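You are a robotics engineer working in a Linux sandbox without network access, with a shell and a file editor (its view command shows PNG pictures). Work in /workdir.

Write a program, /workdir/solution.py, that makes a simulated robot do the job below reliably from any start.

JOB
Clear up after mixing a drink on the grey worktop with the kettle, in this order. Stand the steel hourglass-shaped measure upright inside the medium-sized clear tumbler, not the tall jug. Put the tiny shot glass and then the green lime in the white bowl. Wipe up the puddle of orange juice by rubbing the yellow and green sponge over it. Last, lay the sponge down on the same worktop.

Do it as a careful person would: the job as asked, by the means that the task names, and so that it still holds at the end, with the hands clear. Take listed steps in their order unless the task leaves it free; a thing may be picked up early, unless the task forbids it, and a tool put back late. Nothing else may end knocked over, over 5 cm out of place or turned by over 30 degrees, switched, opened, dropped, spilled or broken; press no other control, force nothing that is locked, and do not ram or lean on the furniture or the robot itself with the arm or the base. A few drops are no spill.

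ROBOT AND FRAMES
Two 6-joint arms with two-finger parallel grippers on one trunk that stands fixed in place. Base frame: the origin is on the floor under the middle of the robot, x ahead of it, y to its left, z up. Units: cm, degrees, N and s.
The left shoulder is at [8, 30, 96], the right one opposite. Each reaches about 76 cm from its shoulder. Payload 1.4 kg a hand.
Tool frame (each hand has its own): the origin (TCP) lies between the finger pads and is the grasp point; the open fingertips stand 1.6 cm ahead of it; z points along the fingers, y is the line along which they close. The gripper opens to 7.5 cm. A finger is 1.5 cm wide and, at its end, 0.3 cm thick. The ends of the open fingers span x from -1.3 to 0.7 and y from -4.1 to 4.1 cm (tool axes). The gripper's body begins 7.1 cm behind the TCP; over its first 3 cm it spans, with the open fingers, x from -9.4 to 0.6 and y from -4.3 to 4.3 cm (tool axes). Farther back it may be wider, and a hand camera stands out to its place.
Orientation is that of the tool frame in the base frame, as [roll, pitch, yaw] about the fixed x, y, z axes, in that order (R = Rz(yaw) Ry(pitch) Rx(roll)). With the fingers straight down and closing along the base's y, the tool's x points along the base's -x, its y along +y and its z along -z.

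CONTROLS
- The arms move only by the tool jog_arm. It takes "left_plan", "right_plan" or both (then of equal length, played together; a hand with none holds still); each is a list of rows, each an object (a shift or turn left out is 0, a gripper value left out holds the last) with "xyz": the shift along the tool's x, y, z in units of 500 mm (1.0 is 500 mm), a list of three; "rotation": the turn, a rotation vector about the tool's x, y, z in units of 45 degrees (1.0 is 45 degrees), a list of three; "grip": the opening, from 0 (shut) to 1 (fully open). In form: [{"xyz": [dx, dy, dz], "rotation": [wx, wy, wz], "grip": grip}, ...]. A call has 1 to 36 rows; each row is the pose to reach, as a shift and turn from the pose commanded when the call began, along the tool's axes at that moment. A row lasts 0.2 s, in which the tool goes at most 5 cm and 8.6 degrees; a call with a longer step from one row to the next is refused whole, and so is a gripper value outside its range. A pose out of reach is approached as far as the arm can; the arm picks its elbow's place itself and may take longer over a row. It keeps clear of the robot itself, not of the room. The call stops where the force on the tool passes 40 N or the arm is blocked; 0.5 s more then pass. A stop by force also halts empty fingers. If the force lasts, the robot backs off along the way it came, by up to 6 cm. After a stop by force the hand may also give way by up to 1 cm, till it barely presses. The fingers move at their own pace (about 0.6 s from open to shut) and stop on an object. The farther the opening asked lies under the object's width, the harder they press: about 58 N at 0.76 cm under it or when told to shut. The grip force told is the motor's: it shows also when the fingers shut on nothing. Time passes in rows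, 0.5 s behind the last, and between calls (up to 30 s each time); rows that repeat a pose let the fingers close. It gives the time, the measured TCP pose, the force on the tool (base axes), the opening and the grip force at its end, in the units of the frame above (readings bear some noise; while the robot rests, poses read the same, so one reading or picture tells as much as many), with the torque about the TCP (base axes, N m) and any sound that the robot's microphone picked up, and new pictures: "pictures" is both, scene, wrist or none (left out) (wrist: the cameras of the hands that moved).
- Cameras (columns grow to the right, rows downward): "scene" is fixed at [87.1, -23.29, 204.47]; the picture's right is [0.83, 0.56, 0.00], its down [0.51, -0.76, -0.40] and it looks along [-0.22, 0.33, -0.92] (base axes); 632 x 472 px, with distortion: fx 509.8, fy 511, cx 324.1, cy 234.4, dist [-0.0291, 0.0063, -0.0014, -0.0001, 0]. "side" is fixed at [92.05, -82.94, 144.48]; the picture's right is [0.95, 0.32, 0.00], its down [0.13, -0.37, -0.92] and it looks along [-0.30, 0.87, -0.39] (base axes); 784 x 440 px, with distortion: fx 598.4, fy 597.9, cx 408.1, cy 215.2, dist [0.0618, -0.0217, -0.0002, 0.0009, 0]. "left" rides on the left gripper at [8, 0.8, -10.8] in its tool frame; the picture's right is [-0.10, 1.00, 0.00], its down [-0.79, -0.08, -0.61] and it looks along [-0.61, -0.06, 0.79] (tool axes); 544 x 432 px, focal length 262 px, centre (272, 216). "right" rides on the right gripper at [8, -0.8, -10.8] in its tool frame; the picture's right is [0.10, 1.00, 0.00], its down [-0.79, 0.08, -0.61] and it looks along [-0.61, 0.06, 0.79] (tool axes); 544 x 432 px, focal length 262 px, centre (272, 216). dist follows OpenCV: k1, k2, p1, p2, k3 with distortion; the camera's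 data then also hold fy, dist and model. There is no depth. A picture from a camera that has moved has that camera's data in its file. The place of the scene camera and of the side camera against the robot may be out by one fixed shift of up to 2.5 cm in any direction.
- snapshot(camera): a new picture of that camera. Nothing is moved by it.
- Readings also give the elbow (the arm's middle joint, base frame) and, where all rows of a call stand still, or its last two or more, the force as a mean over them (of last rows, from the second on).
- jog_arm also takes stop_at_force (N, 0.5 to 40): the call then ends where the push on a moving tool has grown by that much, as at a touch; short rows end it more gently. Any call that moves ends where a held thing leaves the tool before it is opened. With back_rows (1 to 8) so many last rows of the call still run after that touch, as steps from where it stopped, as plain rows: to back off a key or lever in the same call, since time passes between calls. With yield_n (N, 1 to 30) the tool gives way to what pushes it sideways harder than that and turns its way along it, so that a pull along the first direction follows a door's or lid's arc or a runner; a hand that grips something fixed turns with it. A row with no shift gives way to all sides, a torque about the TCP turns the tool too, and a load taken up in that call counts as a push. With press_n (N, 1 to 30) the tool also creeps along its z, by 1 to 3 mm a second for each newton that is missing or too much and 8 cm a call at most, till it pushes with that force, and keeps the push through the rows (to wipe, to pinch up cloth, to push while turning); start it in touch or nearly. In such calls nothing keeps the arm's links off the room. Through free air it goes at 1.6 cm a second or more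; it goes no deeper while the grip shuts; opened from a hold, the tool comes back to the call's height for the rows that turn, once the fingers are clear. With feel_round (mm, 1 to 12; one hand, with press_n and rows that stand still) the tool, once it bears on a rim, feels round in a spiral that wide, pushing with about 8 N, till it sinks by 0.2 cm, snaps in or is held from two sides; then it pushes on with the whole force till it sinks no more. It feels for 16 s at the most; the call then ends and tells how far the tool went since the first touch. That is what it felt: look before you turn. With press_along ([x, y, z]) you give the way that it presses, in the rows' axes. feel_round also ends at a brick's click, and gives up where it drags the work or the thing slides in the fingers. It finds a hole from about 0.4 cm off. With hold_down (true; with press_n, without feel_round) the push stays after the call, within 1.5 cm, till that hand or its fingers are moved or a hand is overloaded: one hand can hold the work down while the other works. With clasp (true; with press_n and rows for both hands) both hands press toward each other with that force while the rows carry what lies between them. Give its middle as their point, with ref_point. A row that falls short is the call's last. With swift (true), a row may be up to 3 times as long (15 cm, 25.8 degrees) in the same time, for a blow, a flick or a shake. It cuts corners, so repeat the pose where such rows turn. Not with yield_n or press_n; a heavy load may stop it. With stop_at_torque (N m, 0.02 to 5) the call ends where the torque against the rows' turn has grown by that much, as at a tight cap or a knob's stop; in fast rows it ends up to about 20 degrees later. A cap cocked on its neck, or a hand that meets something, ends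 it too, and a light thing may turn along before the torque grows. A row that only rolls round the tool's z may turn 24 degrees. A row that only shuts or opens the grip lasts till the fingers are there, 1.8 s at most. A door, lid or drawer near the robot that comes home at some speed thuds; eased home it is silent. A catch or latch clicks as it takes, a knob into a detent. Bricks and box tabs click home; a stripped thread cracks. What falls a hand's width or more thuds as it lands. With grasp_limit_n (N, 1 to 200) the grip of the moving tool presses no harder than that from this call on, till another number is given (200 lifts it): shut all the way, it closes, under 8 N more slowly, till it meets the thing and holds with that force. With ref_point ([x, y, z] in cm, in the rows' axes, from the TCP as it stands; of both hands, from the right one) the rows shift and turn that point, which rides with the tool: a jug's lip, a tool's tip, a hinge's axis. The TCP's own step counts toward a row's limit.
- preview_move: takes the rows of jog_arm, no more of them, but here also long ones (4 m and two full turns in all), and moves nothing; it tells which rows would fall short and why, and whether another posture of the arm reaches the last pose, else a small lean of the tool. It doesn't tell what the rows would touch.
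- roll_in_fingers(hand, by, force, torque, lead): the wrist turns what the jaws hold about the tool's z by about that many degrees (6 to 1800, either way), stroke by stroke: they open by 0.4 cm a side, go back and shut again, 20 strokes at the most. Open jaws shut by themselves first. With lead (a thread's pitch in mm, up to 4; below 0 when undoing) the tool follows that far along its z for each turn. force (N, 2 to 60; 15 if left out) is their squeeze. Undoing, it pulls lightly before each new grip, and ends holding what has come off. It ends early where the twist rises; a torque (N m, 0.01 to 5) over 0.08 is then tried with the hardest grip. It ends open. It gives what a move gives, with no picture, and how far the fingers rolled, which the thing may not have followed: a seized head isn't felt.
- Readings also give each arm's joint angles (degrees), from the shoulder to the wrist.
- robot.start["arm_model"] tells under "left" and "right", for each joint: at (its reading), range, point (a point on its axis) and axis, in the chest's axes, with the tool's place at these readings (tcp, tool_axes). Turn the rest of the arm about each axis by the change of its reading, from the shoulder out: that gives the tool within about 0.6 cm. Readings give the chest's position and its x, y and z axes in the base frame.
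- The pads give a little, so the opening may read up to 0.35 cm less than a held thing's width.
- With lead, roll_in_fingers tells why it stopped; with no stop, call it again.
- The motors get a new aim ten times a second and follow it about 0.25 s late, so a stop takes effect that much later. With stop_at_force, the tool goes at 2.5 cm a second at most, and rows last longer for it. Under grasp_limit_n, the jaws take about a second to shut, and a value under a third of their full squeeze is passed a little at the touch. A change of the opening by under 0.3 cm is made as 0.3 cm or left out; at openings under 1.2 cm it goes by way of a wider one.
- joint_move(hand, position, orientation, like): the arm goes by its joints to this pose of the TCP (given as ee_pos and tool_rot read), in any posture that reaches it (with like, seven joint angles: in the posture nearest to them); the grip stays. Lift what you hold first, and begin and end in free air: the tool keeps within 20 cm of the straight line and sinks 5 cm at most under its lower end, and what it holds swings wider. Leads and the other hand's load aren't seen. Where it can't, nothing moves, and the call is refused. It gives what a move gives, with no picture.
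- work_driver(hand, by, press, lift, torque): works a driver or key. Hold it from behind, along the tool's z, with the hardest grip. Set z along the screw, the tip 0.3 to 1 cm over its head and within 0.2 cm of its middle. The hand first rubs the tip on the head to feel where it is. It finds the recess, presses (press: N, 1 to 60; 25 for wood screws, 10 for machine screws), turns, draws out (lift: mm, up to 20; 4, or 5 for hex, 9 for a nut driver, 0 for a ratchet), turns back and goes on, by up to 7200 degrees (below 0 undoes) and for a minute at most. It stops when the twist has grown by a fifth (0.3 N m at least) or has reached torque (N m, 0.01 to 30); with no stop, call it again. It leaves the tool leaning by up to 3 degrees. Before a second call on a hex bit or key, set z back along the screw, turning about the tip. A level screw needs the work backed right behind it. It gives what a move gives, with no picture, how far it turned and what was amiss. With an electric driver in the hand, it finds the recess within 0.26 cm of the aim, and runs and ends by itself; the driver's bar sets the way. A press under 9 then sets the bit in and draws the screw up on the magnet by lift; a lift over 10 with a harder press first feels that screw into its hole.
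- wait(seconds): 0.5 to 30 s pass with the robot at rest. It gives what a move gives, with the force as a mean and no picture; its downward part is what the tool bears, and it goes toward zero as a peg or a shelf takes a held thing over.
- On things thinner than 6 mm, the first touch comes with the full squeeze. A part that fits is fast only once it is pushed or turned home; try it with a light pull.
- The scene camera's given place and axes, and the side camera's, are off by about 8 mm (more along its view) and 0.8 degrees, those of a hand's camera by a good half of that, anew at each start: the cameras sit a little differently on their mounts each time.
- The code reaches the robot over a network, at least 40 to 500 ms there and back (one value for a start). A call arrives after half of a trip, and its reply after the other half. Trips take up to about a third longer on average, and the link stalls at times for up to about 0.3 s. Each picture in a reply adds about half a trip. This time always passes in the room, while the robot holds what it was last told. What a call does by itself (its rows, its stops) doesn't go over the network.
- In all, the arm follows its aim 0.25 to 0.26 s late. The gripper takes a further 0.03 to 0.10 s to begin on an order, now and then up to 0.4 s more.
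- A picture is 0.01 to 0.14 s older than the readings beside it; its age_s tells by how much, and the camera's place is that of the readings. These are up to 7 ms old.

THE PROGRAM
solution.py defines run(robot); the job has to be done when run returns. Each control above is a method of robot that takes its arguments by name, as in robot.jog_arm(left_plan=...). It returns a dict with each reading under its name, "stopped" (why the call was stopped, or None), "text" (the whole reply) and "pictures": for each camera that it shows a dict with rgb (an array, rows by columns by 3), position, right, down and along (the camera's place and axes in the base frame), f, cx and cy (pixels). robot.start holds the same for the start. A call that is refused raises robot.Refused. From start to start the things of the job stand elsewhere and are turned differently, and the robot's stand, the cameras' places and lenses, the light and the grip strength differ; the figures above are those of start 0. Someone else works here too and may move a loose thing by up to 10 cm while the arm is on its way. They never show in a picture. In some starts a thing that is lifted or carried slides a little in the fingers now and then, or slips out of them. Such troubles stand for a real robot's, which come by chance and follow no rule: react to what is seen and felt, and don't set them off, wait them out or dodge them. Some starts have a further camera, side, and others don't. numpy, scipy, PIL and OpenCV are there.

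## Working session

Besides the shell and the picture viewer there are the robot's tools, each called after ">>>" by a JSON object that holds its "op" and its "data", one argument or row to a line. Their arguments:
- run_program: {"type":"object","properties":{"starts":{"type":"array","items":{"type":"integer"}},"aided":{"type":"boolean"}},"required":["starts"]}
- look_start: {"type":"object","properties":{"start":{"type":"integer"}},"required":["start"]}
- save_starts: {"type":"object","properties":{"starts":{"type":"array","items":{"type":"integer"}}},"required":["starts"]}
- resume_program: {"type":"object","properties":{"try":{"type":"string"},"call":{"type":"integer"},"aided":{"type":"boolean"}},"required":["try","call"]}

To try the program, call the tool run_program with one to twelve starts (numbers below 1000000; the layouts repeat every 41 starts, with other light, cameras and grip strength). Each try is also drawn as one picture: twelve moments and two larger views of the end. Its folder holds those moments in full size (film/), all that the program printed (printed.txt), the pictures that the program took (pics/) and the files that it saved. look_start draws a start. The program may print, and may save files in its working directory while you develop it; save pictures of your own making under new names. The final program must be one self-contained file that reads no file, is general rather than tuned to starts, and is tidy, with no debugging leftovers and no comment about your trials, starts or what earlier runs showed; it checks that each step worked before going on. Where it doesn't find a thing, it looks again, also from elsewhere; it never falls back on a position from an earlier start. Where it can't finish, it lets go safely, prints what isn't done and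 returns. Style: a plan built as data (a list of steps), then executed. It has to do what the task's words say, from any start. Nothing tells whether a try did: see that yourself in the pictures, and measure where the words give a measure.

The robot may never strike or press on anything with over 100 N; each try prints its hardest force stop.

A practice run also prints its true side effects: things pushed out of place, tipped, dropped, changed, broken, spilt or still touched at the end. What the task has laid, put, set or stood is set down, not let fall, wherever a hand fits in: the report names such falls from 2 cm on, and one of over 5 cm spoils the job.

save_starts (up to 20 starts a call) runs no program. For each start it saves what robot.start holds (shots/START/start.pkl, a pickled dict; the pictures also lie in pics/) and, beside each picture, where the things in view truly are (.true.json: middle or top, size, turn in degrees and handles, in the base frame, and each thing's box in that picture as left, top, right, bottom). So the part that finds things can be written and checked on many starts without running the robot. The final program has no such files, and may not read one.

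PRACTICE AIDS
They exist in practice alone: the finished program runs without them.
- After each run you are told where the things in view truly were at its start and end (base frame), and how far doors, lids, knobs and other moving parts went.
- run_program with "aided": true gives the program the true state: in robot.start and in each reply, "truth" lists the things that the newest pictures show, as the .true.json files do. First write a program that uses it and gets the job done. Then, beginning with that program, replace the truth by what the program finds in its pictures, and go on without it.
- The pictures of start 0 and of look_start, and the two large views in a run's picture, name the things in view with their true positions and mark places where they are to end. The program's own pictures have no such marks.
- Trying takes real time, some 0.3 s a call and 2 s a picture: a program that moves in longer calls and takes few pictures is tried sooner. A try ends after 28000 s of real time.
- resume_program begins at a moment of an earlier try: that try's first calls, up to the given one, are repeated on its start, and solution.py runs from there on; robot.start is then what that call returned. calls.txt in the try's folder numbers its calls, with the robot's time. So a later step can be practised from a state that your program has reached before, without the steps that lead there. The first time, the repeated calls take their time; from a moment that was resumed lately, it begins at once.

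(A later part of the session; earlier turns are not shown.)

```bash
cd /workdir; cat src/g_arm.py; sed -n 1,250p src/h_job.py
```

```text
# ------------------------------------------------------------------------------------------- moving

class Arm:
    """Drives one hand to true poses, making up for its joints' friction and sag."""

    FRICTION = np.array([0.2, 0.55, 0.5, 0.4, 0.3, 0.27])      # by how much each joint trails

    def __init__(self, job, hand):
        self.job, self.world, self.hand = job, job.world, hand
        self.kinematics = job.world.kinematics[hand]
        self.trim = np.zeros(6)
        self.start_afresh()

    def start_afresh(self):
        self.command = tool_pose(self.job.reply, self.hand)
        self.aim, self.way = self.joints, np.zeros(6)

    @property
    def joints(self):
        return self.kinematics.inverse(*tool_pose(self.job.reply, self.hand))[0]

    @property
    def pose(self):
        return self.world.true_pose(self.hand, self.job.reply)

    @property
    def gap(self):
        return self.job.reply[self.hand + "_finger_gap"]

    @property
    def gripping(self):
        return self.job.reply[self.hand + "_grasp_force"] > 2

    @property
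    def holding(self):
        load = self.world.load(self.hand)
        return bool(load) and self.gripping and self.gap > 1.2

    def jog(self, rows, **options):
        """Play these rows. Returns why the arm stopped short, or None."""
        reply = self.job.reply = self.job.robot.jog_arm(**{self.hand + "_plan": rows}, **options)
        stopped = reply["stopped"] or ("out of reach" if "out of reach" in reply["text"] else None)
        if stopped:
            self.start_afresh()
        return stopped

    def follow(self, poses, pace=3.5, gap=None, learn=True, **options):
        """Go through these poses at `pace` cm a row. Returns why the arm stopped short, or None."""
        goals, commands = [self.world.read_joints(self.hand, *pose) for pose in poses], []
        if abs(goals - np.clip(goals, *self.kinematics.range.T)).max() > 6:
            raise Trouble(f"the {self.hand} arm cannot take that posture")
        for goal in goals:
            places, axes = self.kinematics.forward(np.linspace(self.aim, goal, 9))
            shift = np.linalg.norm(np.diff(places, axis=0), axis=1).max()
            angle = np.linalg.norm(turn_of(axes[1:] @ axes[:-1].transpose(0, 2, 1)), axis=1).max()
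            steps = int(8 * max(shift, angle / 1.7) / pace) + 1
            self.way = np.clip(self.way + (goal - self.aim) / 0.15, -1, 1)
            commands += list(np.linspace(self.aim, goal, steps + 1)[1:] + self.trim + self.way * self.FRICTION)
            self.aim = goal
        commands = np.clip(commands + commands[-1:], *self.kinematics.range.T)
        commands[:, 2] = np.maximum(commands[:, 2], self.kinematics.bend + 10)
        commands = self.limited(list(zip(*self.kinematics.forward(commands))))
        for first in range(0, len(commands), 36):
            place, axes = self.command
            rows = [{"xyz": (axes.T @ (p - place) / 50).tolist(), "rotation": (turn_of(axes.T @ a) / 45).tolist()}
                    for p, a in commands[first:first + 36]]
            if gap is not None:
                rows[0]["grip"] = min(gap / GAP, 1.0)
            stopped = self.jog(rows, **options)
            if stopped:
                return stopped
            self.command = commands[first:first + 36][-1]
        if learn:
            self.trim = np.clip(self.trim + 0.7 * (self.aim - self.joints), -2, 2)
        return None

    def limited(self, commands):
        """The commands with steps put in wherever one is longer than a row may be."""
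        result = [self.command]
        for place, axes in commands:
            last_place, last_axes = result[-1]
            rotation = turn_of(last_axes.T @ axes)
            steps = int(max(np.linalg.norm(place - last_place) / 4.8, np.linalg.norm(rotation) / 8.3)) + 1
            result += [(last_place + (place - last_place) * k / steps, last_axes @ turn(rotation * k / steps))
                       for k in range(1, steps + 1)]
        return result[1:]

    def move(self, poses, pace=3.5, **options):
        stopped = self.follow(poses, pace, **options)
        if stopped and "blocked" in stopped:                 # friction alone can look like that, once
            nearest = np.argmin([np.linalg.norm(place - self.pose[0]) for place, _ in poses])
            stopped = self.follow(poses[nearest:], pace, **options)
        if stopped:
            raise Trouble(f"the {self.hand} arm was stopped: {stopped}")
        if self.world.load(self.hand) and not self.holding:
            raise Trouble(f"the {self.hand} hand has lost its load")

    def settle(self, pose, tolerance=0.25, pace=1.5):
        """Go to a near pose and correct what is left over."""
        for _ in range(3):
            self.move([pose], pace)
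            if np.linalg.norm((self.pose[0] - pose[0]) * [1, 1, 0.7]) < tolerance:
                return

    def stand_off(self, place, axes, share=1.0):
        return Planner(self.world).stand_off(self.hand, place, axes, share)

    def withdraw(self):
        place, axes = self.pose
        self.move([self.stand_off(place, axes, share) for share in (0.2, 0.4, 0.7, 1.0)], 1.2)

    def rise(self, height):
        """Go straight up by so much, raising the fingers where the reach demands it."""
        self.move(Planner(self.world).retreats(self.hand, *self.pose, np.linspace(0, height, 6), [0]), 1.5)

    def travel(self, pose, gap=None):
        load = self.world.load(self.hand)
        route = Planner(self.world).route(self.hand, self.pose, pose, max(self.gap, gap or 0), load)
        self.move(route, 2.5 if load else 3.5, gap=gap)

    def grip(self, gap, force=None):
        options = {"grasp_limit_n": force} if force else {}
        self.jog([{"grip": float(np.clip(gap / GAP, 0, 1))}] * 2, **options)


# -------------------------------------------------------------------------------------------- goals

def in_tumbler(job):
    """In the middle of its floor, or a little nearer and higher where the reach demands it."""
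    tumbler, (floor, _) = job.world.thing("tumbler"), HOLLOWS["tumbler"][0]
    shifts = grid([0, -0.6], [0], [0, 0.8])
    return Goal(tumbler.foot + UP * floor + shifts, 3.5 * abs(shifts).sum(1), TOP + tumbler.height + 1.8, (0, -4, 4), "tumbler")


def at_side_of_bowl(job):
    """On the bowl's floor, at the side that leaves the most room for setting the lime down."""
    bowl = job.world.thing("bowl")
    feet = bowl.foot + UP * HOLLOWS["bowl"][0][0] + 1.7 * compass(round_angles(8))
    if job.lime_costs is None:
        planner, costs = Planner(job.world, "lime"), []
        for foot in feet:
            glass = planner.things["shot glass"] = Thing("shot glass", foot, np.eye(3))
            costs.append(min(planner.grasp(job.world.thing("lime"), low_in_bowl(job, glass)).cost, 25))
        job.lime_costs = 0.7 * (np.array(costs) - min(costs))
    return Goal(feet, job.lime_costs, TOP + bowl.height + 2.0, (0, -4, 4), "bowl")


def low_in_bowl(job, glass=None):
    """Against the bowl's wall, as low as it goes without pushing the shot glass."""
    bowl, glass = job.world.thing("bowl"), glass or job.world.thing("shot glass")
    columns = bowl.foot + (np.arange(2.4, 4.3, 0.3)[:, None, None] * compass(round_angles(24))).reshape(-1, 3)
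    middles = columns[:, None] + np.outer(np.arange(3.3, 9, 0.1), UP)
    lowest = middles[np.arange(len(middles)), (bowl.distance(middles) > LIME[2] + 0.1).argmax(1)]
    axis = glass.world(np.outer(np.linspace(0, glass.height, 5), UP))
    overlap = np.maximum(LIME[2] + radius("shot glass") + 0.2 - apart(lowest[:, None], axis).min(1), 0)
    best = np.argsort(3 * lowest[:, 2] + 8 * overlap)[:20]
    middles = np.vstack([lowest[best] + UP * lift for lift in (0.0, 0.5, 1.1, 2.0)])
    costs = np.interp(middles[:, 2] - TOP, [3.3, 5.2, 9], [0, 5.7, 28]) + 8 * np.tile(overlap[best], 4)
    return Goal(middles - UP * LIME[2], costs - costs.min(), TOP + bowl.height + 2.5, (0, -15, 15, -30, 30), "bowl")


def on_puddle(job):
    middle = job.world.thing("puddle").foot if "puddle" in job.world.things else job.wet.mean(0)
    shifts = np.vstack([np.zeros(3), 1.5 * compass(round_angles(6))])
    return Goal(middle + shifts, np.linalg.norm(shifts, axis=1), TOP + 3.0, strokes=2.2 * compass(round_angles(12)))


def free_spots(job, name, near):
    """Bare places in the front part of the worktop, the nearer to a point the better."""
    worktop, room = job.world.thing("worktop"), 7.0 if name == "sponge" else 5.5
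    feet = worktop.world(grid(np.arange(room + 2, 22, 3), np.arange(room + 1 - WORKTOP[1], -12, 3), [0]))
    clear = np.min([apart(feet, job.spill) - 4] + [thing.distance(feet + 3 * UP) for thing in job.world.standing()
                                                   if thing.name not in ("worktop", "puddle", name)], axis=0)
    costs = np.where(clear > room, apart(feet, near) / 12 + np.maximum(room + 3 - clear, 0) / 2, np.inf)
    best = np.argsort(costs)[:min(np.isfinite(costs).sum(), 60)]
    return Goal(feet[best], costs[best], TOP + 3.0)


def resting_places(job, name, near):
    """Goals on the bare worktop, the best first: upright, then with more leeway, then on its side."""
    spots = free_spots(job, name, near)
    goals = [spots] + [replace(spots, drop=drop, tilts=(0, -tilt, tilt)) for drop, tilt in ((0.3, 5), (0.8, 10), (1.5, 10))]
    for yaw in (180, 150, -150, 120, -120, 90, -90, 45, -45, 0) * (name in PROFILES):
        rest = toppled(name, np.zeros(3), yaw)
        goals.append(replace(spots, feet=spots.feet + rest.foot, axes=rest.axes, tilts=(0, -10, 10)))
    return goals


def on_worktop(job):
    return free_spots(job, "sponge", job.sponge_home)


# ---------------------------------------------------------------------------------------------- job

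class Job:
    """The skills that the steps are made of."""

    PARKED = np.array([0, -38, 108, 62, 90, 0.0])
    LOOKOUTS = np.array([[0, -10, 88, 72, 90, 0], [12, 8, 70, 66, 100, 15.0]])      # turret angles from the target
    PRESS = 1.5                              # how far below the worktop the sponge is aimed while it wipes
    LOOSE = ("measure", "tumbler", "shot glass", "bowl", "lime", "sponge")

    def __init__(self, robot):
        self.robot, self.reply = robot, robot.start
        self.world = World(robot.start)
        self.eyes = Eyes(self.world)
        self.arms = {hand: Arm(self, hand) for hand in HANDS}
        self.scene = Lens(robot.start["pictures"]["scene"])
        self.sponge_home = self.spill = self.wet = self.lime_costs = None
        self.wipes = self.troubles = 0
        self.doubtful = []                   # what the overhead camera has last seen poorly
        self.views = []                      # the pictures of the last survey, the overhead one first
        self.before = None                   # the overhead picture from before the present step

    # ---- looking

    def view(self, camera):
        self.arms[camera if camera in HANDS else "left"].jog(
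            [{"xyz": [0, 0, 0]}], pictures="wrist" if camera in HANDS else "scene")
        return self.eyes.open(self.reply, camera)

    def look(self, camera):
        return self.eyes.follow(self.view(camera))

    def in_place(self, hand, name):
        """Whether a hand's camera shows a thing where it is expected, or the overhead one does unopposed."""
        far, near = self.look("scene"), self.look(hand)
        for other in self.LOOSE:
            if other != name and self.troubles == 0 and far.get(other, 1) < 0.1 and other not in self.doubtful:
                raise Trouble(f"the {other} is not where it was")
        return near.get(name, 0) > 0.4 or (far.get(name, 0) > 0.55 and near.get(name, 1) > 0.18)

    def make_sure(self, arm, name):
        """Check that a thing has not been moved, from a step back if the hand is in the way."""
        if self.in_place(arm.hand, name):
            return
        pose, thing = arm.pose, self.world.thing(name)
        sight = np.array([thing.world(UP * thing.height), self.scene.place])
        arm.travel(Planner(self.world).step_back(arm.hand, pose, arm.gap, sight))
        if not self.in_place(arm.hand, name) and self.troubles < 3:
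            raise Trouble(f"the {name} is not where it was")
        arm.travel(pose)

    def missing(self):
        known = set(self.world.things) - self.world.unseen
        return [name for name in Eyes.ORDER if name not in known and (name != "puddle" or self.wet is None)]

    def scan(self, camera):
        """Track what a picture shows, and search it for the things that are missing or seen poorly."""
        view = self.view(camera)
        scores = self.eyes.follow(view, self.LOOSE)
        doubtful = [name for name in self.LOOSE if scores.get(name, 1) < World.SEEN[name] + 0.15]
        if camera == "scene":
            self.doubtful = doubtful
        doubtful = [name for name in doubtful if name in self.doubtful]
        if doubtful or self.missing():
            self.eyes.find(view, doubtful + self.missing(), scores)
        self.views = [view] if camera == "scene" else self.views + [view]

    def tour(self, hand):
        """Look over the worktop from a hand's camera. The arm learns its errors by that too."""
        arm = self.arms[hand]
        middle = np.mean([thing.foot for thing in self.world.standing()], axis=0) * [1, 0.5, 1]
        for joints in self.LOOKOUTS + [-arm.kinematics.side * bearing(middle - arm.kinematics.foot), 0, 0, 0, 0, 0]:
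            arm.travel(self.world.pose_at(hand, joints), GAP)
            self.scan(hand)
        self.park(hand)

    def survey(self):
        """Get the free hands out of the way and see how things stand."""
        free = [hand for hand in HANDS if not self.world.load(hand)]
        self.park(*free)
        self.scan("scene")
        if len(free) == len(HANDS):
            unsure = self.eyes.guessed | set(self.missing())
            for hand in free:
                if self.missing() or self.eyes.guessed:
                    self.tour(hand)
            self.eyes.drop_guesses()
            for name in list(self.world.unseen):
                self.world.forget(name)
            for name in ("measure", "shot glass"):
                if name in unsure and self.before:
                    self.eyes.find_toppled(name, self.views, self.before)

    def find_all(self):
        """Lift both hands clear and find everything."""
        for hand, arm in self.arms.items():
            if not self.parked(hand):
                place, axes = arm.pose      # off whatever it rests on, then out from under whatever leans on it
                arm.move([(place + shift, axes) for shift in ([0, 0, 2], [-3.5, 0, 2])], 0.7)
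                arm.rise(max(TOP + 13 - arm.pose[0][2], 1))
                arm.move([self.world.pose_at(hand, self.PARKED)], gap=GAP)
        self.scan("scene")
        for hand in HANDS:
            self.tour(hand)
        self.spill, self.sponge_home = self.world.thing("puddle").foot, self.world.thing("sponge").foot

    # ---- handling

    @property
    def front(self):
        """A place on the worktop that both hands reach well."""
        return self.world.thing("worktop").world([10, 0, 0]) * [1, 0, 1]

    def parked(self, hand):
        return np.linalg.norm(self.arms[hand].pose[0] - self.world.pose_at(hand, self.PARKED)[0]) < 4

    def park(self, *hands):
        for hand in hands:
            if not self.parked(hand):
                self.arms[hand].travel(self.world.pose_at(hand, self.PARKED))

    def fetch(self, name, goal):
        """Take a thing in a way that suits the goal, by way of another spot if need be. Returns the arm."""
        if name in self.world.holders:
            arm = self.arms[self.world.holders[name]]
            if Planner(self.world).set_down(arm.hand, self.world.load(arm.hand), goal(self)).hand:
                return arm
            self.put_aside(arm)
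        move = Planner(self.world, name).grasp(self.world.thing(name), goal(self))
        if move.cost > 12:
            stopover = self.stopover(name, goal, move.cost)
            if stopover:
                self.set_down(self.take(name, stopover[0]), lambda job: stopover[1])
                move = Planner(self.world, name).grasp(self.world.thing(name), goal(self))
        if not move.hand:
            raise Trouble(f"the {name} cannot be reached")
        return self.take(name, move)

    def stopover(self, name, goal, limit):
        """A grasp and a spot where a thing can be put down and taken anew for the goal, or None."""
        planner, thing = Planner(self.world, name), self.world.thing(name)
        spots, best = free_spots(self, name, self.front), None
        for foot in spots.feet[:30:3]:
            radials = [bearing(foot - arm.foot) for arm in planner.arms.values()]
            for axes in turn(np.outer(radials if GRIPS[name].skews else [0], UP)):
                via = Goal(foot[None], np.zeros(1), spots.entry, (0, -15, 15, -30, 30) if name == "lime" else (0,), axes=axes)
                if GRIPS[name].skews:
                    via.spins = (0, -12, 12, 180, 168, 192)
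                first = planner.grasp(thing, via)
                if first.cost < limit:
                    cost = first.cost + planner.grasp(Thing(name, foot, axes), goal(self)).cost
                    if cost < limit:
                        best, limit = (first, via), cost
            if limit < 10:
                break
        return best

    def raise_up(self, name):
        """Stand a toppled thing on a bare spot, or else turn its rim toward the robot, from where that is easier."""
        for goal in resting_places(self, name, self.front):
            move = Planner(self.world, name).grasp(self.world.thing(name), goal)
            if move.hand:
                return self.put_aside(self.take(name, move))
        raise Trouble(f"the {name} lies out of reach")

    def take(self, name, move):
        arm, grip = self.arms[move.hand], GRIPS[name]
        self.park(*(hand for hand in HANDS if hand != move.hand))

        def grasp_pose():
            thing = self.world.thing(name)
            axes = thing.axes @ move.held.axes.T
            place = thing.foot - axes @ move.held.foot
            if np.linalg.norm(place - move.place) > 2.0:
                raise Trouble(f"the {name} has been moved")
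            if Planner(self.world, name).clearance(move.hand, place[None], axes[None], grip.opening) < -0.4:
                raise Trouble(f"there is no room at the {name}")
            return place, axes

        arm.travel(arm.stand_off(move.place, move.axes), grip.opening)
        self.make_sure(arm, name)
        arm.settle(arm.stand_off(*grasp_pose(), 0.6), 0.3)
        self.look(move.hand)
```

```bash
cd /workdir; sed -n 251,460p src/h_job.py; cat src/e_eyes.py
```

```text
        arm.settle(grasp_pose())
        held = seen_from(self.world.thing(name), *arm.pose)
        arm.grip(0, grip.force)
        if not grip.fits(arm.gap):
            raise Trouble(f"the fingers did not close on the {name}")
        held.foot[1] -= held.world(UP * grip.seats[0][0])[1]
        self.world.put(held, 0.6, move.hand)
        if self.world.thing("worktop").own(move.place)[0] < 12:        # not out over the edge
            arm.rise(6)
        else:
            arm.withdraw()
        self.look(move.hand)
        return arm

    def plan_set_down(self, arm, goal, near=None):
        move = Planner(self.world).set_down(arm.hand, self.world.load(arm.hand), goal, near=near)
        if not move.hand:
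            raise Trouble(f"the {self.world.load(arm.hand).name} cannot be brought to the {goal.support}")
        return move

    def bring(self, arm, goal):
        """Carry a load down to just above its goal, aiming anew at each look. Returns the move."""
        entry, move = goal(self).entry, None
        for check in (lambda: self.make_sure(arm, goal(self).support), lambda: self.look(arm.hand)):
            move = self.plan_set_down(arm, goal(self), move)
            arm.travel(next(zip(*move.way_down(entry))))
            check()
        move = self.plan_set_down(arm, goal(self), move)
        path = list(zip(*move.way_down(entry)))
        if np.linalg.norm(path[0][0] - arm.pose[0]) > 2.0:
            arm.travel(path[0])
        arm.settle(path[0], 0.4)
        arm.move(path[1:5], 1.5)
        arm.settle(path[5])
        return move

    def set_down(self, arm, goal):
        move = self.bring(arm, goal)
        arm.move([(move.place, move.axes)], 0.7, learn=False)
        held, (place, axes) = move.held, arm.pose
        foot = place + axes @ held.world(held.pivot) - held.pivot
        foot[2] = (move.place + move.axes @ held.world(held.pivot) - held.pivot)[2] - goal(self).drop
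        rest = goal(self).axes
        self.world.put(Thing(held.name, foot, rest @ turn(UP * bearing(rest.T @ axes @ held.axes[:, 0]))), 0.4)
        self.world.unseen.add(held.name)
        arm.grip(GAP if held.name == "sponge" else GRIPS[held.name].width + 0.8)
        arm.withdraw()

    def resting_place(self, arm, near, sight=None):
        """The best goal on the bare worktop that a load can be brought to, and the move for it."""
        load = self.world.load(arm.hand)
        for goal in resting_places(self, load.name, near):
            move = Planner(self.world).set_down(arm.hand, load, replace(goal, sight=sight))
            if move.hand:
                return goal, move
        raise Trouble(f"there is no place for the {load.name}")

    def put_aside(self, arm):
        goal = self.resting_place(arm, self.front)[0]
        self.set_down(arm, lambda job: goal)

    def make_way(self, arm, point):
        """Hold a load over a bare spot, where the arm does not hide a point from the overhead camera."""
        goal, move = self.resting_place(arm, arm.pose[0], np.array([point, self.scene.place]))
        arm.travel(next(zip(*move.way_down(goal.entry))))

    # ---- the steps' actions

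    def carry(self, name, goal):
        if is_down(self, name) and self.world.thing(name).lying:
            self.raise_up(name)
        else:
            self.set_down(self.fetch(name, goal), goal)

    def wipe(self, name, goal):
        """Rub the sponge round on what is wet, then step aside and see what is left."""
        arm = self.fetch(name, goal)
        move = self.bring(arm, goal)
        if self.wet is None:
            self.wet = self.world.thing("puddle").foot[None]
            self.world.forget("puddle")
        planner, circle = Planner(self.world), unit(goal(self).strokes)
        widths = np.full(len(circle), 2.2)
        for width in (2.7, 3.2, 3.7):
            widths[planner.stroke_costs(move, width * circle) < planner.stroke_costs(move, 0 * circle) + 1.5] = width
        wide = circle * widths[:, None]
        strokes = np.vstack([np.zeros(3), 0.5 * wide, wide, wide[:1], wide[::-1], 0.5 * wide[::-1], np.zeros(3)])
        pressed = move.place - self.PRESS * (UP + 0.5 * unit(move.axes[:, 2] * [1, 1, 0]))      # the wrist gives way forward
        poses = [(pressed + stroke, move.axes) for stroke in strokes] + [(move.place + 3 * UP, move.axes)]
        arm.move(poses, 1.6, learn=False)
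        self.make_way(arm, self.spill)
        cells = self.spill + grid(np.arange(-9, 9.1, 0.3), np.arange(-9, 9.1, 0.3), [0])
        cells = cells[(apart(cells, self.spill) < 9) & (self.world.thing("worktop").own(cells)[:, 0] > 1)]
        self.wipes += 1
        seen, wet = self.eyes.juice(self.view("scene"), cells)
        self.wet = cells[wet | (~seen & (apart(cells, self.spill) < 2.5))]

    # ---- troubles

    def recover(self, step):
        """Get the hands clear after a trouble, and find out how things stand."""
        self.reply = self.robot.wait(seconds=0.5)
        for hand, arm in self.arms.items():
            load = self.world.load(hand)
            if load and not arm.holding:
                self.world.forget(load.name)
            if arm.holding:
                place, axes = arm.pose
                foot = place + axes @ load.foot
                inside = [thing.height for thing in self.world.standing()
                          if thing.name in HOLLOWS and apart(foot, thing.foot) < radius(thing.name) + 2]
                arm.rise(max(TOP + max(inside, default=0) + 2.5 - foot[2], 0.5))
                self.make_way(arm, step.goal(self).feet[0])
            elif not self.parked(hand):
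                if arm.gripping and arm.gap > 1.2:
                    arm.grip(arm.gap + 1.5)
                if Planner(self.world).clearance(hand, *(part[None] for part in arm.pose), GAP) < 4:
                    arm.withdraw()
                arm.rise(max(TOP + 16 - arm.pose[0][2], 0.5))
        if is_down(self, step.thing):
            self.eyes.guess(self.world.thing(step.thing), 0.6)
            self.world.unseen.add(step.thing)
        self.survey()

    def perform(self, step):
        """Do a step and check it, with fresh tries after troubles. Returns whether it is done."""
        troubled, self.troubles, self.before = False, 0, next(iter(self.views), None)
        for _ in range(10):
            try:
                if troubled:
                    self.recover(step)
                if not step.done(self, step.thing):
                    step.action(self, step.thing, step.goal)
                    self.survey()
                if step.done(self, step.thing):
                    return True
                troubled = False
            except (Trouble, self.robot.Refused) as trouble:
                print(f"{step.words}: {trouble}")
                troubled, self.troubles = True, self.troubles + 1
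        return False

    def give_up(self):
        """Set down whatever is held and draw the hands back."""
        for hand, arm in self.arms.items():
            try:
                if arm.holding:
                    self.put_aside(arm)
                self.park(hand)
            except (Trouble, self.robot.Refused) as trouble:
                print(f"The {hand} hand stays where it is: {trouble}")


# --------------------------------------------------------------------------------------------- plan

def all_found(job, name):
    return job.spill is not None


def is_down(job, name):
    return name in job.world.things and name not in job.world.holders


def is_home(job, name):
    home = Eyes.HOMES[name]
    return is_down(job, name) and is_down(job, home) and within(job.world.thing(name).middle, job.world.thing(home))


def is_dry(job, name):
    """No juice is left but, after more than one go, a speck."""
    return job.wipes > 0 and len(job.wet) <= 6 * (job.wipes - 1)


def is_put_away(job, name):
    return job.wipes > 0 and is_down(job, name)


@dataclass
class Step:
    words: str
    action: callable
    thing: str
    goal: callable
    done: callable


PLAN = [
    Step("find the things", lambda job, name, goal: job.find_all(), None, None, all_found),
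    Step("stand the measure in the tumbler", Job.carry, "measure", in_tumbler, is_home),
    Step("put the shot glass in the bowl", Job.carry, "shot glass", at_side_of_bowl, is_home),
    Step("put the lime in the bowl", Job.carry, "lime", low_in_bowl, is_home),
    Step("wipe up the puddle", Job.wipe, "sponge", on_puddle, is_dry),
    Step("lay the sponge on the worktop", Job.carry, "sponge", on_worktop, is_put_away),
]


def run(robot):
    job = Job(robot)
    if not all(job.perform(step) for step in PLAN):
        job.give_up()
    for step in PLAN:
        if not step.done(job, step.thing):
            print("Not done:", step.words)
class Eyes:
    """Turns pictures into knowledge of the world."""

    FOUND = {"bowl": 0.3, "kettle": 0.2, "mug": 0.4, "tumbler": 0.3, "shot glass": 0.5, "measure": 0.55}
    ORDER = ("puddle", "lime", "sponge", "bowl", "kettle", "mug", "tumbler", "shot glass", "measure")
    HOMES = {"measure": "tumbler", "shot glass": "bowl", "lime": "bowl"}

    def __init__(self, world):
        self.world = world
        self.guessed = set()                 # round things that no hand camera has borne out yet
        self.shunned = {name: [] for name in self.FOUND}      # where they were guessed to be in vain

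    def open(self, reply, camera):
        """A picture, balanced against the worktop's grey."""
        world, view = self.world, View(reply, camera)
        if camera != "scene":
            world.renew((camera, "play"), world.SPREADS["play"])
            world.loosen((camera, "joints"), 0.05)
        if "worktop" not in world.things:
            view.balance(view.lens.project(grid(np.arange(50, 80), np.arange(-25, 25), [TOP])))
            corner, yaw = find_worktop(view, view.lens)
            world.put(Thing("worktop", corner, turn(UP * yaw)), 3.0)
        cells = world.thing("worktop").world(grid(np.arange(3, 52, 1.5), np.arange(-70, -5, 1.5), [0]))
        view.balance(world.lens(view).project(cells[world.cover(view).sees(cells)]))
        return view

    def follow(self, view, watched=()):
        """Track all that a picture shows. Returns the scores of the things that should show."""
        world, scores = self.world, {}
        load = world.load(view.camera)
        if load and load.name != "sponge":                  # a squeezed sponge has lost its shape
            scores[load.name] = self.follow_load(view, load)
        elif view.camera != "scene" and not load:
            world.track(view, "fingers")
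        cover = world.cover(view)
        for name in sorted(world.SEEN, key=lambda name: name in watched):
            if name in world.things and name not in world.holders:
                scores[name] = world.track(view, name, cover, doubt=1.0 * (name in watched))
        scores = {name: score for name, score in scores.items() if score is not None}
        if view.camera != "scene":
            self.guessed -= {name for name, score in scores.items() if score > 0.35}
        return scores

    def follow_load(self, view, load):
        """Track what a hand holds. If that shows poorly, try it slid down and swung in the fingers."""
        world = self.world
        world.loosen(load.name, 0.15 * world.freedom(load.name))
        score = world.track(view, load.name, doubt=1.0) or 0
        if score < world.SEEN[load.name] + 0.12:
            poses = [Thing(load.name, swing @ load.world(-slide * UP), swing @ load.axes)
                     for slide in (0, 1, 2) for swing in turn(np.outer([-15, 0, 15], [0, 1, 0]))]
            best, slid = max((self.try_out(pose, 0.6, [view], [None]) for pose in poses), key=lambda fit: fit[0])
            if best > max(score + 0.12, world.SEEN[load.name] + 0.03):
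                world.put(slid, 0.3, view.camera)
                return best
        return score

    def find(self, view, names, scores):
        """Search a whole picture for these things. Returns the names of those that it shows in new places.

        A known thing is put elsewhere only if its outline fits there better than by its `scores`.
        """
        world = self.world
        plan = Overhead(view, world.lens(view), world.thing("worktop"))
        sought, found = [name for name in self.ORDER if name in names], []
        for name in list(sought):
            thing = self.spot(plan, name, tuple(sought))
            if thing and name in world.things:
                score = self.try_out(thing, 3.0, [view], [world.cover(view, tuple(sought))], spotted=True)[0]
                if apart(thing.foot, world.thing(name).foot) < 1.2 or score < max(scores.get(name, 0), world.SEEN[name]) + 0.08:
                    thing = None
            if thing:
                self.guess(thing, 3.0)
                found.append(name)
            sought.remove(name)
        cover = world.cover(view)
        for name in found:
            if name in world.SEEN:
                world.track(view, name, cover, spotted=True)
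        return found

    def find_toppled(self, name, views, earlier):
        """Search pictures for a thing on its side, where the first of them has darkened since `earlier`.

        If it is thought to stand somewhere, it has to show better on its side than there.
        """
        world, covers = self.world, [self.world.cover(view, (name,)) for view in views]
        upright = self.try_out(world.thing(name), 0.3, views, covers)[0] if name in world.things else 0
        if upright > 0.4 * len(views):
            return
        plan, bowl = Overhead(views[0], world.lens(views[0]), world.thing("worktop")), world.thing("bowl")

        def room(points):
            others = [thing for thing in world.standing() if thing.name not in ("worktop", "puddle", name)]
            return np.min([plan.worktop.own(points)[..., 0]] + [thing.distance(points) for thing in others], axis=0)

        free = covers[0].sees(plan.cells + 2 * UP) & (room(plan.cells + 2 * UP) > 0.8)
        points = [bowl.foot + 0.5 * UP if within(cell, bowl) else cell for cell in plan.darkened(earlier, free)]
        fits = [self.try_out(toppled(name, point, yaw), 0.7, views, covers) for point in points[:3] for yaw in round_angles(18)]
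        score, thing = max((fit for fit in fits if room(fit[1].middle) > 1.2), key=lambda fit: fit[0], default=(0, None))
        if score > max(upright, 0.3):
            world.put(thing, 0.3)

    def try_out(self, thing, doubt, views, covers, **options):
        """The sum of the scores that pictures would give a thing near this pose, and its pose then."""
        trial = copy.deepcopy(self.world)
        trial.put(thing, doubt, trial.holders.get(thing.name))
        score = sum(trial.track(view, thing.name, cover, **options) or 0 for view, cover in zip(views, covers))
        return score, trial.thing(thing.name)

    def guess(self, thing, doubt):
        self.world.put(thing, doubt)
        home = self.HOMES.get(thing.name)
        at_home = home in self.world.things and within(thing.middle, self.world.thing(home))
        if thing.name in self.FOUND and thing.name in World.SEEN and not at_home:
            self.guessed.add(thing.name)

    def drop_guesses(self):
        """Give up the finds that no hand camera has borne out, but only once at any place."""
        for name in self.guessed & set(self.world.things):
            foot = self.world.thing(name).foot
            if all(apart(foot, other) > 3 for other in self.shunned[name]):
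                self.shunned[name].append(foot)
                self.world.forget(name)
        self.guessed.clear()

    def juice(self, view, cells):
        """Which of these points on the worktop a picture shows, and which of them it shows wet."""
        seen = self.world.cover(view).sees(cells)
        return seen, seen & (sample(blur(view.maps["orange"], 1.0), self.world.lens(view).project(cells)) > 0.15)

    def spot(self, plan, name, unknown):
        """The thing as the plan shows it, on the worktop or in its container, or None."""
        world = self.world
        home = world.thing(self.HOMES[name]) if self.HOMES.get(name) in world.things else None
        if name == "puddle":
            puddle = plan.find_puddle()
            return puddle and Thing(name, puddle[0], np.eye(3), puddle[1])
        if name in ("lime", "sponge"):
            blob = plan.find_blob(name)
            if blob and home and within(blob[0], home):
                blob = plan.find_blob(name, HOLLOWS[home.name][0][0] + 0.4)
            return blob and Thing(name, blob[0], turn(UP * blob[1]))
        contents = tuple(thing for thing, container in self.HOMES.items() if container == name)
        cover, rims = world.cover(plan.view, unknown + contents), plan.cells + UP * PROFILES[name][-1][0]
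        free = cover.sees(rims, bulk=50)
        for thing in world.standing():
            if thing.name in PROFILES and thing.name not in unknown + contents:
                free &= apart(plan.cells, thing.foot) > radius(thing.name) + radius(name) - 0.5
        options = [plan.best_ring(name, free, self.shunned[name])]
        if home:
            floor, room = HOLLOWS[home.name][0]
            inside = (apart(plan.cells, home.foot) < room - 1) & cover.sees(rims + UP * floor)
            options.append(plan.best_ring(name, inside, [], floor))
        foot, score = max(options, key=lambda option: option[1])
        if score < self.FOUND[name]:
            return None
        return Thing(name, foot, turn(UP * (plan.handle_yaw(name, foot) if name in BOXES else 0.0)))


def radius(name):
    return max(r for _, r in PROFILES[name])


def apart(points, other):
    """Distance in plan."""
    return np.linalg.norm((points - other)[..., :2], axis=-1)


def within(point, container):
    return apart(point, container.foot) < HOLLOWS[container.name][-1][1] - 1
```

```bash
cd /workdir; cat src/d_world.py
```

```text
# -------------------------------------------------------------------------------- what the robot knows

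class Cover:
    """Which body is nearest to the camera at each pixel."""

    def __init__(self, view, lens, bodies, bowl=None):
        self.view, self.lens, self.bowl = view, lens, bowl
        self.names = list(bodies)
        self.owner = np.full(view.size[::-1], -1, np.int16)
        self.depth = np.full(view.size[::-1], np.inf, np.float32)
        hulls = [(np.linalg.norm(hull.mean(0) - lens.place), k, hull)
                 for k, name in enumerate(self.names) for hull in bodies[name] if lens.depth(hull).max() > 1]
        for depth, k, hull in sorted(hulls, key=lambda entry: -entry[0]):
            polygon = cv2.convexHull(np.round(lens.project(hull)).astype(np.int32))
            for image, value in ((self.owner, k), (self.depth, float(depth))):
                cv2.fillConvexPoly(image, polygon, value)
                cv2.polylines(image, [polygon], True, value, 5)

    def sees(self, points, name=None, bulk=0.0):
        """Which points lie in the picture with no other body in front of them."""
        pixels = self.lens.project(points)
        x, y = np.moveaxis(np.clip(np.round(pixels), 0, self.view.size - 1).astype(int), -1, 0)
        clear = self.depth[y, x] > np.linalg.norm(points - self.lens.place, axis=-1) + bulk
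        if name in self.names:
            clear |= self.owner[y, x] == self.names.index(name)
        if self.bowl and name != "bowl":
            rim, (height, width) = self.bowl.foot, HOLLOWS["bowl"][-1]
            sight = self.lens.place - points
            crossing = points + sight * np.maximum(rim[2] + height - points[..., 2:], 0) / np.maximum(sight[..., 2:], 0.1)
            inside = (clear | (self.owner[y, x] == self.names.index("bowl"))) & (apart(crossing, rim) < width - 0.3)
            clear = np.where(apart(points, rim) < width, inside, clear)
        return clear & self.view.shows(pixels) & (self.lens.depth(points) > 3)


class World:
    """A Kalman filter over the things' poses and the errors of the cameras and joint readings."""

    SPREADS = {                              # shifts and turns that are expected before anything is seen
        "scene": [1.6] * 3 + [0.6] * 3,      # of the overhead camera
        "joints": [0.45, 0.45, 0.45, 3.8, 2.6, 2.6, 0.5, 0.5, 0.5],     # of the six joints, then of the tool
        "mount": [0.45] * 3 + [0.3] * 3,     # of a hand camera
        "play": [0.15] * 3 + [0.35] * 3,     # of a hand, new with each picture
    }
    SEEN = {"puddle": 0.45, "lime": 0.4, "sponge": 0.4, "bowl": 0.35, "worktop": 0.35, "fingers": 0.3,
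            "measure": 0.3, "tumbler": 0.3, "shot glass": 0.3}
    CLEAR = ("tumbler", "shot glass")

    def __init__(self, start):
        self.kinematics = {hand: Kinematics(start, hand) for hand in HANDS}
        self.state, self.spread, self.slots = np.zeros(0), np.zeros((0, 0)), {}
        self.things = {}
        self.holders = {}                    # the hands that carry things; these are kept in the tool frame
        self.unseen = set()                  # things that have not been seen since they may have moved
        self.renew("scene", self.SPREADS["scene"])
        for hand in HANDS:
            for part in ("joints", "mount", "play"):
                self.renew((hand, part), self.SPREADS[part])

    def renew(self, key, spreads):
        """Forget what is known of these entries of the state, or add them."""
        if key not in self.slots:
            self.slots[key] = len(self.state) + np.arange(len(spreads))
            self.state = np.pad(self.state, (0, len(spreads)))
            self.spread = np.pad(self.spread, (0, len(spreads)))
        slot = self.slots[key]
        self.state[slot] = self.spread[slot] = self.spread[:, slot] = 0
        self.loosen(key, spreads)

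    def loosen(self, key, spreads):
        self.spread[self.slots[key], self.slots[key]] += np.square(spreads)

    def put(self, thing, doubt, holder=None):
        self.forget(thing.name)
        self.things[thing.name] = thing
        if holder:
            self.holders[thing.name] = holder
        self.renew(thing.name, doubt * self.freedom(thing.name))

    def forget(self, name):
        self.things.pop(name, None)
        self.holders.pop(name, None)
        self.unseen.discard(name)

    def freedom(self, name):
        """The shifts and turns that a thing can make, for each centimetre of doubt."""
        if name in self.holders:             # it slides mainly along its own upright axis
            return np.array([0.3, 0.04, 1, 0, 5, 0])
        thing = self.things[name]
        raised = name == "lime" and thing.foot[2] > TOP + 0.5
        return np.array([1, 1, 0.4 * raised, 0, 0, {"lime": 10, "sponge": 5, "worktop": 0.3}.get(name, 10 * thing.lying)])

    def thing(self, name, state=None):
        if name not in self.things:
            raise Trouble(f"the {name} is not to be seen")
        change, thing = (self.state if state is None else state)[self.slots[name]], self.things[name]
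        rotation, foot = turn(change[3:]), thing.foot + change[:3]
        if name in self.holders:
            closing, upright = np.array([0, 1, 0]), thing.axes[:, 2]
            foot = rotation @ (thing.foot + change[:3] @ [np.cross(closing, upright), closing, upright])
        return Thing(name, foot, rotation @ thing.axes, thing.border)

    def standing(self):
        return [self.thing(name) for name in self.things if name not in self.holders]

    def load(self, hand):
        return next((self.thing(name) for name, holder in self.holders.items() if holder == hand), None)

    def errors(self, hand, state=None):
        """The errors of an arm's joint readings, and the shift that keeps its tool near where it is read."""
        arm, errors = self.kinematics[hand], (self.state if state is None else state)[self.slots[hand, "joints"]]
        return errors[:6], errors[6:] + arm.tcp - arm.forward(arm.at + errors[:6])[0]

    def pose_at(self, hand, joints, state=None):
        """Where the tool truly is when the joints read so."""
        arm, play = self.kinematics[hand], (self.state if state is None else state)[self.slots[hand, "play"]]
        errors, shift = self.errors(hand, state)
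        place, axes = arm.forward(joints + errors + arm.nudges(tuple(joints)) @ shift)
        return place + play[:3], turn(play[3:]) @ axes

    def true_pose(self, hand, reply, state=None):
        return self.pose_at(hand, self.kinematics[hand].inverse(*tool_pose(reply, hand))[0], state)

    def read_joints(self, hand, place, axes):
        """How the joints read when the tool truly is there."""
        arm, (errors, shift) = self.kinematics[hand], self.errors(hand)
        target, axes = place - shift, turn(-self.state[self.slots[hand, "play"]][3:]) @ axes
        joints = arm.inverse(target, axes)[0] - errors
        for _ in range(4):
            target = target + 0.8 * np.clip(place - self.pose_at(hand, joints)[0], -0.7, 0.7)
            closer, reach = arm.inverse(target, axes)
            if reach < 0.3:
                break
            joints = closer - errors
        return joints

    def lens(self, view, state=None, in_hand=False):
        """A picture's camera in the base frame, or a hand camera in its tool's frame."""
        state = self.state if state is None else state
        if view.camera == "scene":
            error = state[self.slots["scene"]]
            return view.lens.at(view.lens.place + error[:3], turn(error[3:]) @ view.lens.axes)
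        read_place, read_axes = tool_pose(view.reply, view.camera)
        error = state[self.slots[view.camera, "mount"]]
        place = read_axes.T @ (view.lens.place - read_place) + error[:3]
        axes = turn(error[3:]) @ read_axes.T @ view.lens.axes
        if in_hand:
            return view.lens.at(place, axes)
        tool_place, tool_axes = self.true_pose(view.camera, view.reply, state)
        return view.lens.at(tool_place + tool_axes @ place, tool_axes @ axes)

    def cover(self, view, without=()):
        bodies = {thing.name: thing.hulls() for thing in self.standing() if thing.name not in self.CLEAR + without}
        for hand, arm in self.kinematics.items():
            place, axes = self.true_pose(hand, view.reply)
            bodies[hand] = [place + hull @ axes.T for hull in hand_hulls(view.reply[hand + "_finger_gap"])]
            if self.load(hand):
                bodies[hand] += [place + hull @ axes.T for hull in self.load(hand).hulls()]
            if view.camera != hand:
                joints = np.vstack([arm.skeleton(arm.inverse(place, axes)[0]), place + axes @ [-4.4, 0, -9]])
                ball = unit(grid([-1, 0, 1], [-1, 0, 1], [-1, 0, 1]))
                bodies[hand] += [np.vstack([a + 4.5 * ball, b + 4.5 * ball]) for a, b in zip(joints, joints[1:])]
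                bodies[hand] += [place + (ball * r + [x, y, z]) @ axes.T for x, y, z, r in hand_balls(GAP)[-4:]]
        return Cover(view, self.lens(view), bodies, self.thing("bowl") if "bowl" in bodies else None)

    def track(self, view, name, cover=None, doubt=0.0, spotted=False):
        """Search a picture for a thing's outline near where it is expected, and learn from it.

        With `doubt` the thing may have been moved about that far; a thing that has been `spotted`
        in this very picture is not searched for. Returns how well the outline was seen, or None
        if it is out of sight.
        """
        hand, in_hand = view.camera, name == "fingers" or name in self.holders
        keys = ["scene"] if hand == "scene" else [(hand, "mount")] + [(hand, "joints"), (hand, "play")] * (not in_hand)
        slots = np.concatenate([self.slots[key] for key in keys + [name] if key in self.slots])
        lens = self.lens(view, in_hand=in_hand)
        edges = finger_outline(view.reply[hand + "_finger_gap"]) if name == "fingers" else self.thing(name).outline(lens.place)
        points = np.vstack([edge[1] for edge in edges])
        if name == "fingers":
            shown = view.shows(lens.project(points))
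        elif in_hand:
            shown = Cover(view, lens, {hand: hand_hulls(view.reply[hand + "_finger_gap"])}).sees(points, bulk=4)
            if name == "lime":               # its top lies in the hand's shadow
                shown &= self.thing(name).own(points)[:, 2] < 3.3
        else:
            shown = cover.sees(points, name)
        if shown.sum() < max(12, (0.35 if hand == "scene" else 0.22) * len(shown)):
            return None
        kinds, normals = (v[shown] for v in outline_normals(lens, edges))
        own = points[shown] if name == "fingers" else self.thing(name).own(points[shown])
        ceiling = np.full(len(slots), np.inf)
        if name in self.holders:             # a load slides down in the fingers, not up
            ceiling[-4] = 0.7

        def pixels(change):
            state = self.state.copy()
            state[slots] += change
            return self.lens(view, state, in_hand).project(own if name == "fingers" else self.thing(name, state).world(own))

        def fitted(spreads):
            spread = self.spread[np.ix_(slots, slots)] + np.diag(np.pad(spreads, (len(slots) - 6, 0)) ** 2)
            scope = np.diag(np.pad(0.2 * self.freedom(name), (len(slots) - 6, 0)) ** 2) if spotted else spread
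            return OutlineFit(view, pixels, kinds, normals, spread, scope, ceiling)

        fit = fitted(np.zeros(6))
        if doubt and (in_hand or shown.mean() > 0.35):
            moved = fitted(doubt * self.freedom(name))
            margin = max(0.06 if hand == "scene" else 0.2, 0.13 * np.linalg.norm(moved.change[-6:-3]))
            if moved.score > max(fit.score + margin, self.SEEN[name] + 0.12):
                self.loosen(name, doubt * self.freedom(name))
                fit = moved
        if fit.score > self.SEEN[name]:
            gain = self.spread[:, slots] @ fit.rows.T @ np.linalg.inv(fit.total)
            self.state = self.state + gain @ fit.surprise
            self.spread = self.spread - gain @ fit.total @ gain.T
            self.unseen.discard(name)
        return fit.score


def outline_normals(lens, edges):
    """Each outline point's kind of edge and its outward normal in the picture."""
    points, tangents, out = (np.vstack([edge[k] for edge in edges]) for k in (1, 2, 3))
    pixels = lens.project(points)
    normals = unit(lens.project(points + 0.02 * unit(tangents)) - pixels)[:, ::-1] * [1, -1]
    normals *= np.sign(((lens.project(points + 0.02 * unit(out)) - pixels) * normals).sum(-1, keepdims=True))
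    return np.concatenate([[edge[0]] * len(edge[1]) for edge in edges]), normals


class OutlineFit:
    """Fits an outline to a picture. `pixels` gives its points for a change of some parameters."""

    def __init__(self, view, pixels, kinds, normals, spread, scope, ceiling):
        self.view, self.pixels, self.kinds, self.normals, self.spread = view, pixels, kinds, normals, spread
        self.change = np.zeros(len(spread))
        self.search(scope, ceiling)
        for reach in (4.5, 3.0, 2.0)[kinds[0] not in ("green", "lime"):]:
            self.refine(reach)
        self.score = float(self.grade(self.pixels(self.change)))

    def strength(self, pixels):
        """Edge strengths at pixels of shape (..., points, 2)."""
        result = np.zeros(pixels.shape[:-1], np.float32)
        for kind in set(self.kinds):
            these = self.kinds == kind
            result[..., these] = self.view.edge(kind, pixels[..., these, :], self.normals[these])
        return result * self.view.shows(pixels, 1)

    def grade(self, pixels):
        strength = self.strength(pixels)
        return (strength / (1 + abs(strength))).mean(-1)

    def linearise(self):
        now = self.pixels(self.change)
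        steps = 0.01 * np.eye(len(self.change))
        return now, np.stack([(self.pixels(self.change + step) - now) / 0.01 for step in steps], -1)

    def search(self, scope, ceiling):
        """Try the outline on a grid along the three ways in which it is least certain, up to a `ceiling`."""
        now, slopes = self.linearise()
        values, vectors = np.linalg.eigh(scope)
        root = vectors * np.sqrt(np.maximum(values, 0))
        _, sizes, ways = np.linalg.svd(np.einsum("ni,nij->nj", self.normals, slopes) @ root, full_matrices=False)
        sizes, ways = sizes[:3] * np.sqrt(2 / len(now)), ways[:3]
        centre, half = np.zeros(3), np.full(3, 3.5)
        while True:
            step = max(1.2, (np.prod(np.maximum(2 * half * sizes, 1.2)) / 9000) ** (1 / 3))
            counts = np.floor(half * sizes / step).astype(int)
            tries = centre + grid(*[np.arange(-n, n + 1) * step / max(size, 1e-6) for n, size in zip(counts, sizes)])
            changes = tries @ ways @ root.T
            shifts = (changes @ slopes.reshape(-1, len(root)).T).astype(np.float32)
            grades = self.grade(now.astype(np.float32) + shifts.reshape(len(tries), -1, 2))
            best = (grades - 0.006 * np.square(tries).sum(1) - (changes > ceiling).any(1)).argmax()
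            centre, half = tries[best], 2 * step / np.maximum(sizes, 1e-6)
            if step <= 1.2:
                self.change = changes[best]
                return

    def refine(self, reach):
        """Match each point to the nearest edge along its normal, and solve for the parameters."""
        now, slopes = self.linearise()
        offsets = np.arange(-reach, reach + 0.01, 0.25)
        strength = self.strength(now + offsets[:, None, None] * self.normals)
        peaks = np.zeros_like(strength)
        peaks[1:-1] = np.where((strength[1:-1] >= strength[:-2]) & (strength[1:-1] > strength[2:]), strength[1:-1], 0)
        peaks = peaks / (1 + abs(peaks)) * np.exp(-0.5 * (offsets[:, None] / reach) ** 2)
        found, quality = offsets[peaks.argmax(0)], peaks.max(0)
        self.rows = np.einsum("ni,nij->nj", self.normals, slopes)
        self.surprise = found + self.rows @ self.change
        shared = np.column_stack([self.normals, np.ones(len(now))]) * 0.45
        expected = self.rows @ self.spread @ self.rows.T + shared @ shared.T
        misfit = found
        for _ in range(3):
            noise = np.where(quality > 0.2, 0.35 * (1 + misfit ** 2) / np.maximum(quality, 0.2), 1e4)
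            self.total = expected + np.diag(noise)
            weights = np.linalg.solve(self.total, self.surprise)
            misfit = noise * weights
        self.change = self.spread @ self.rows.T @ weights
```

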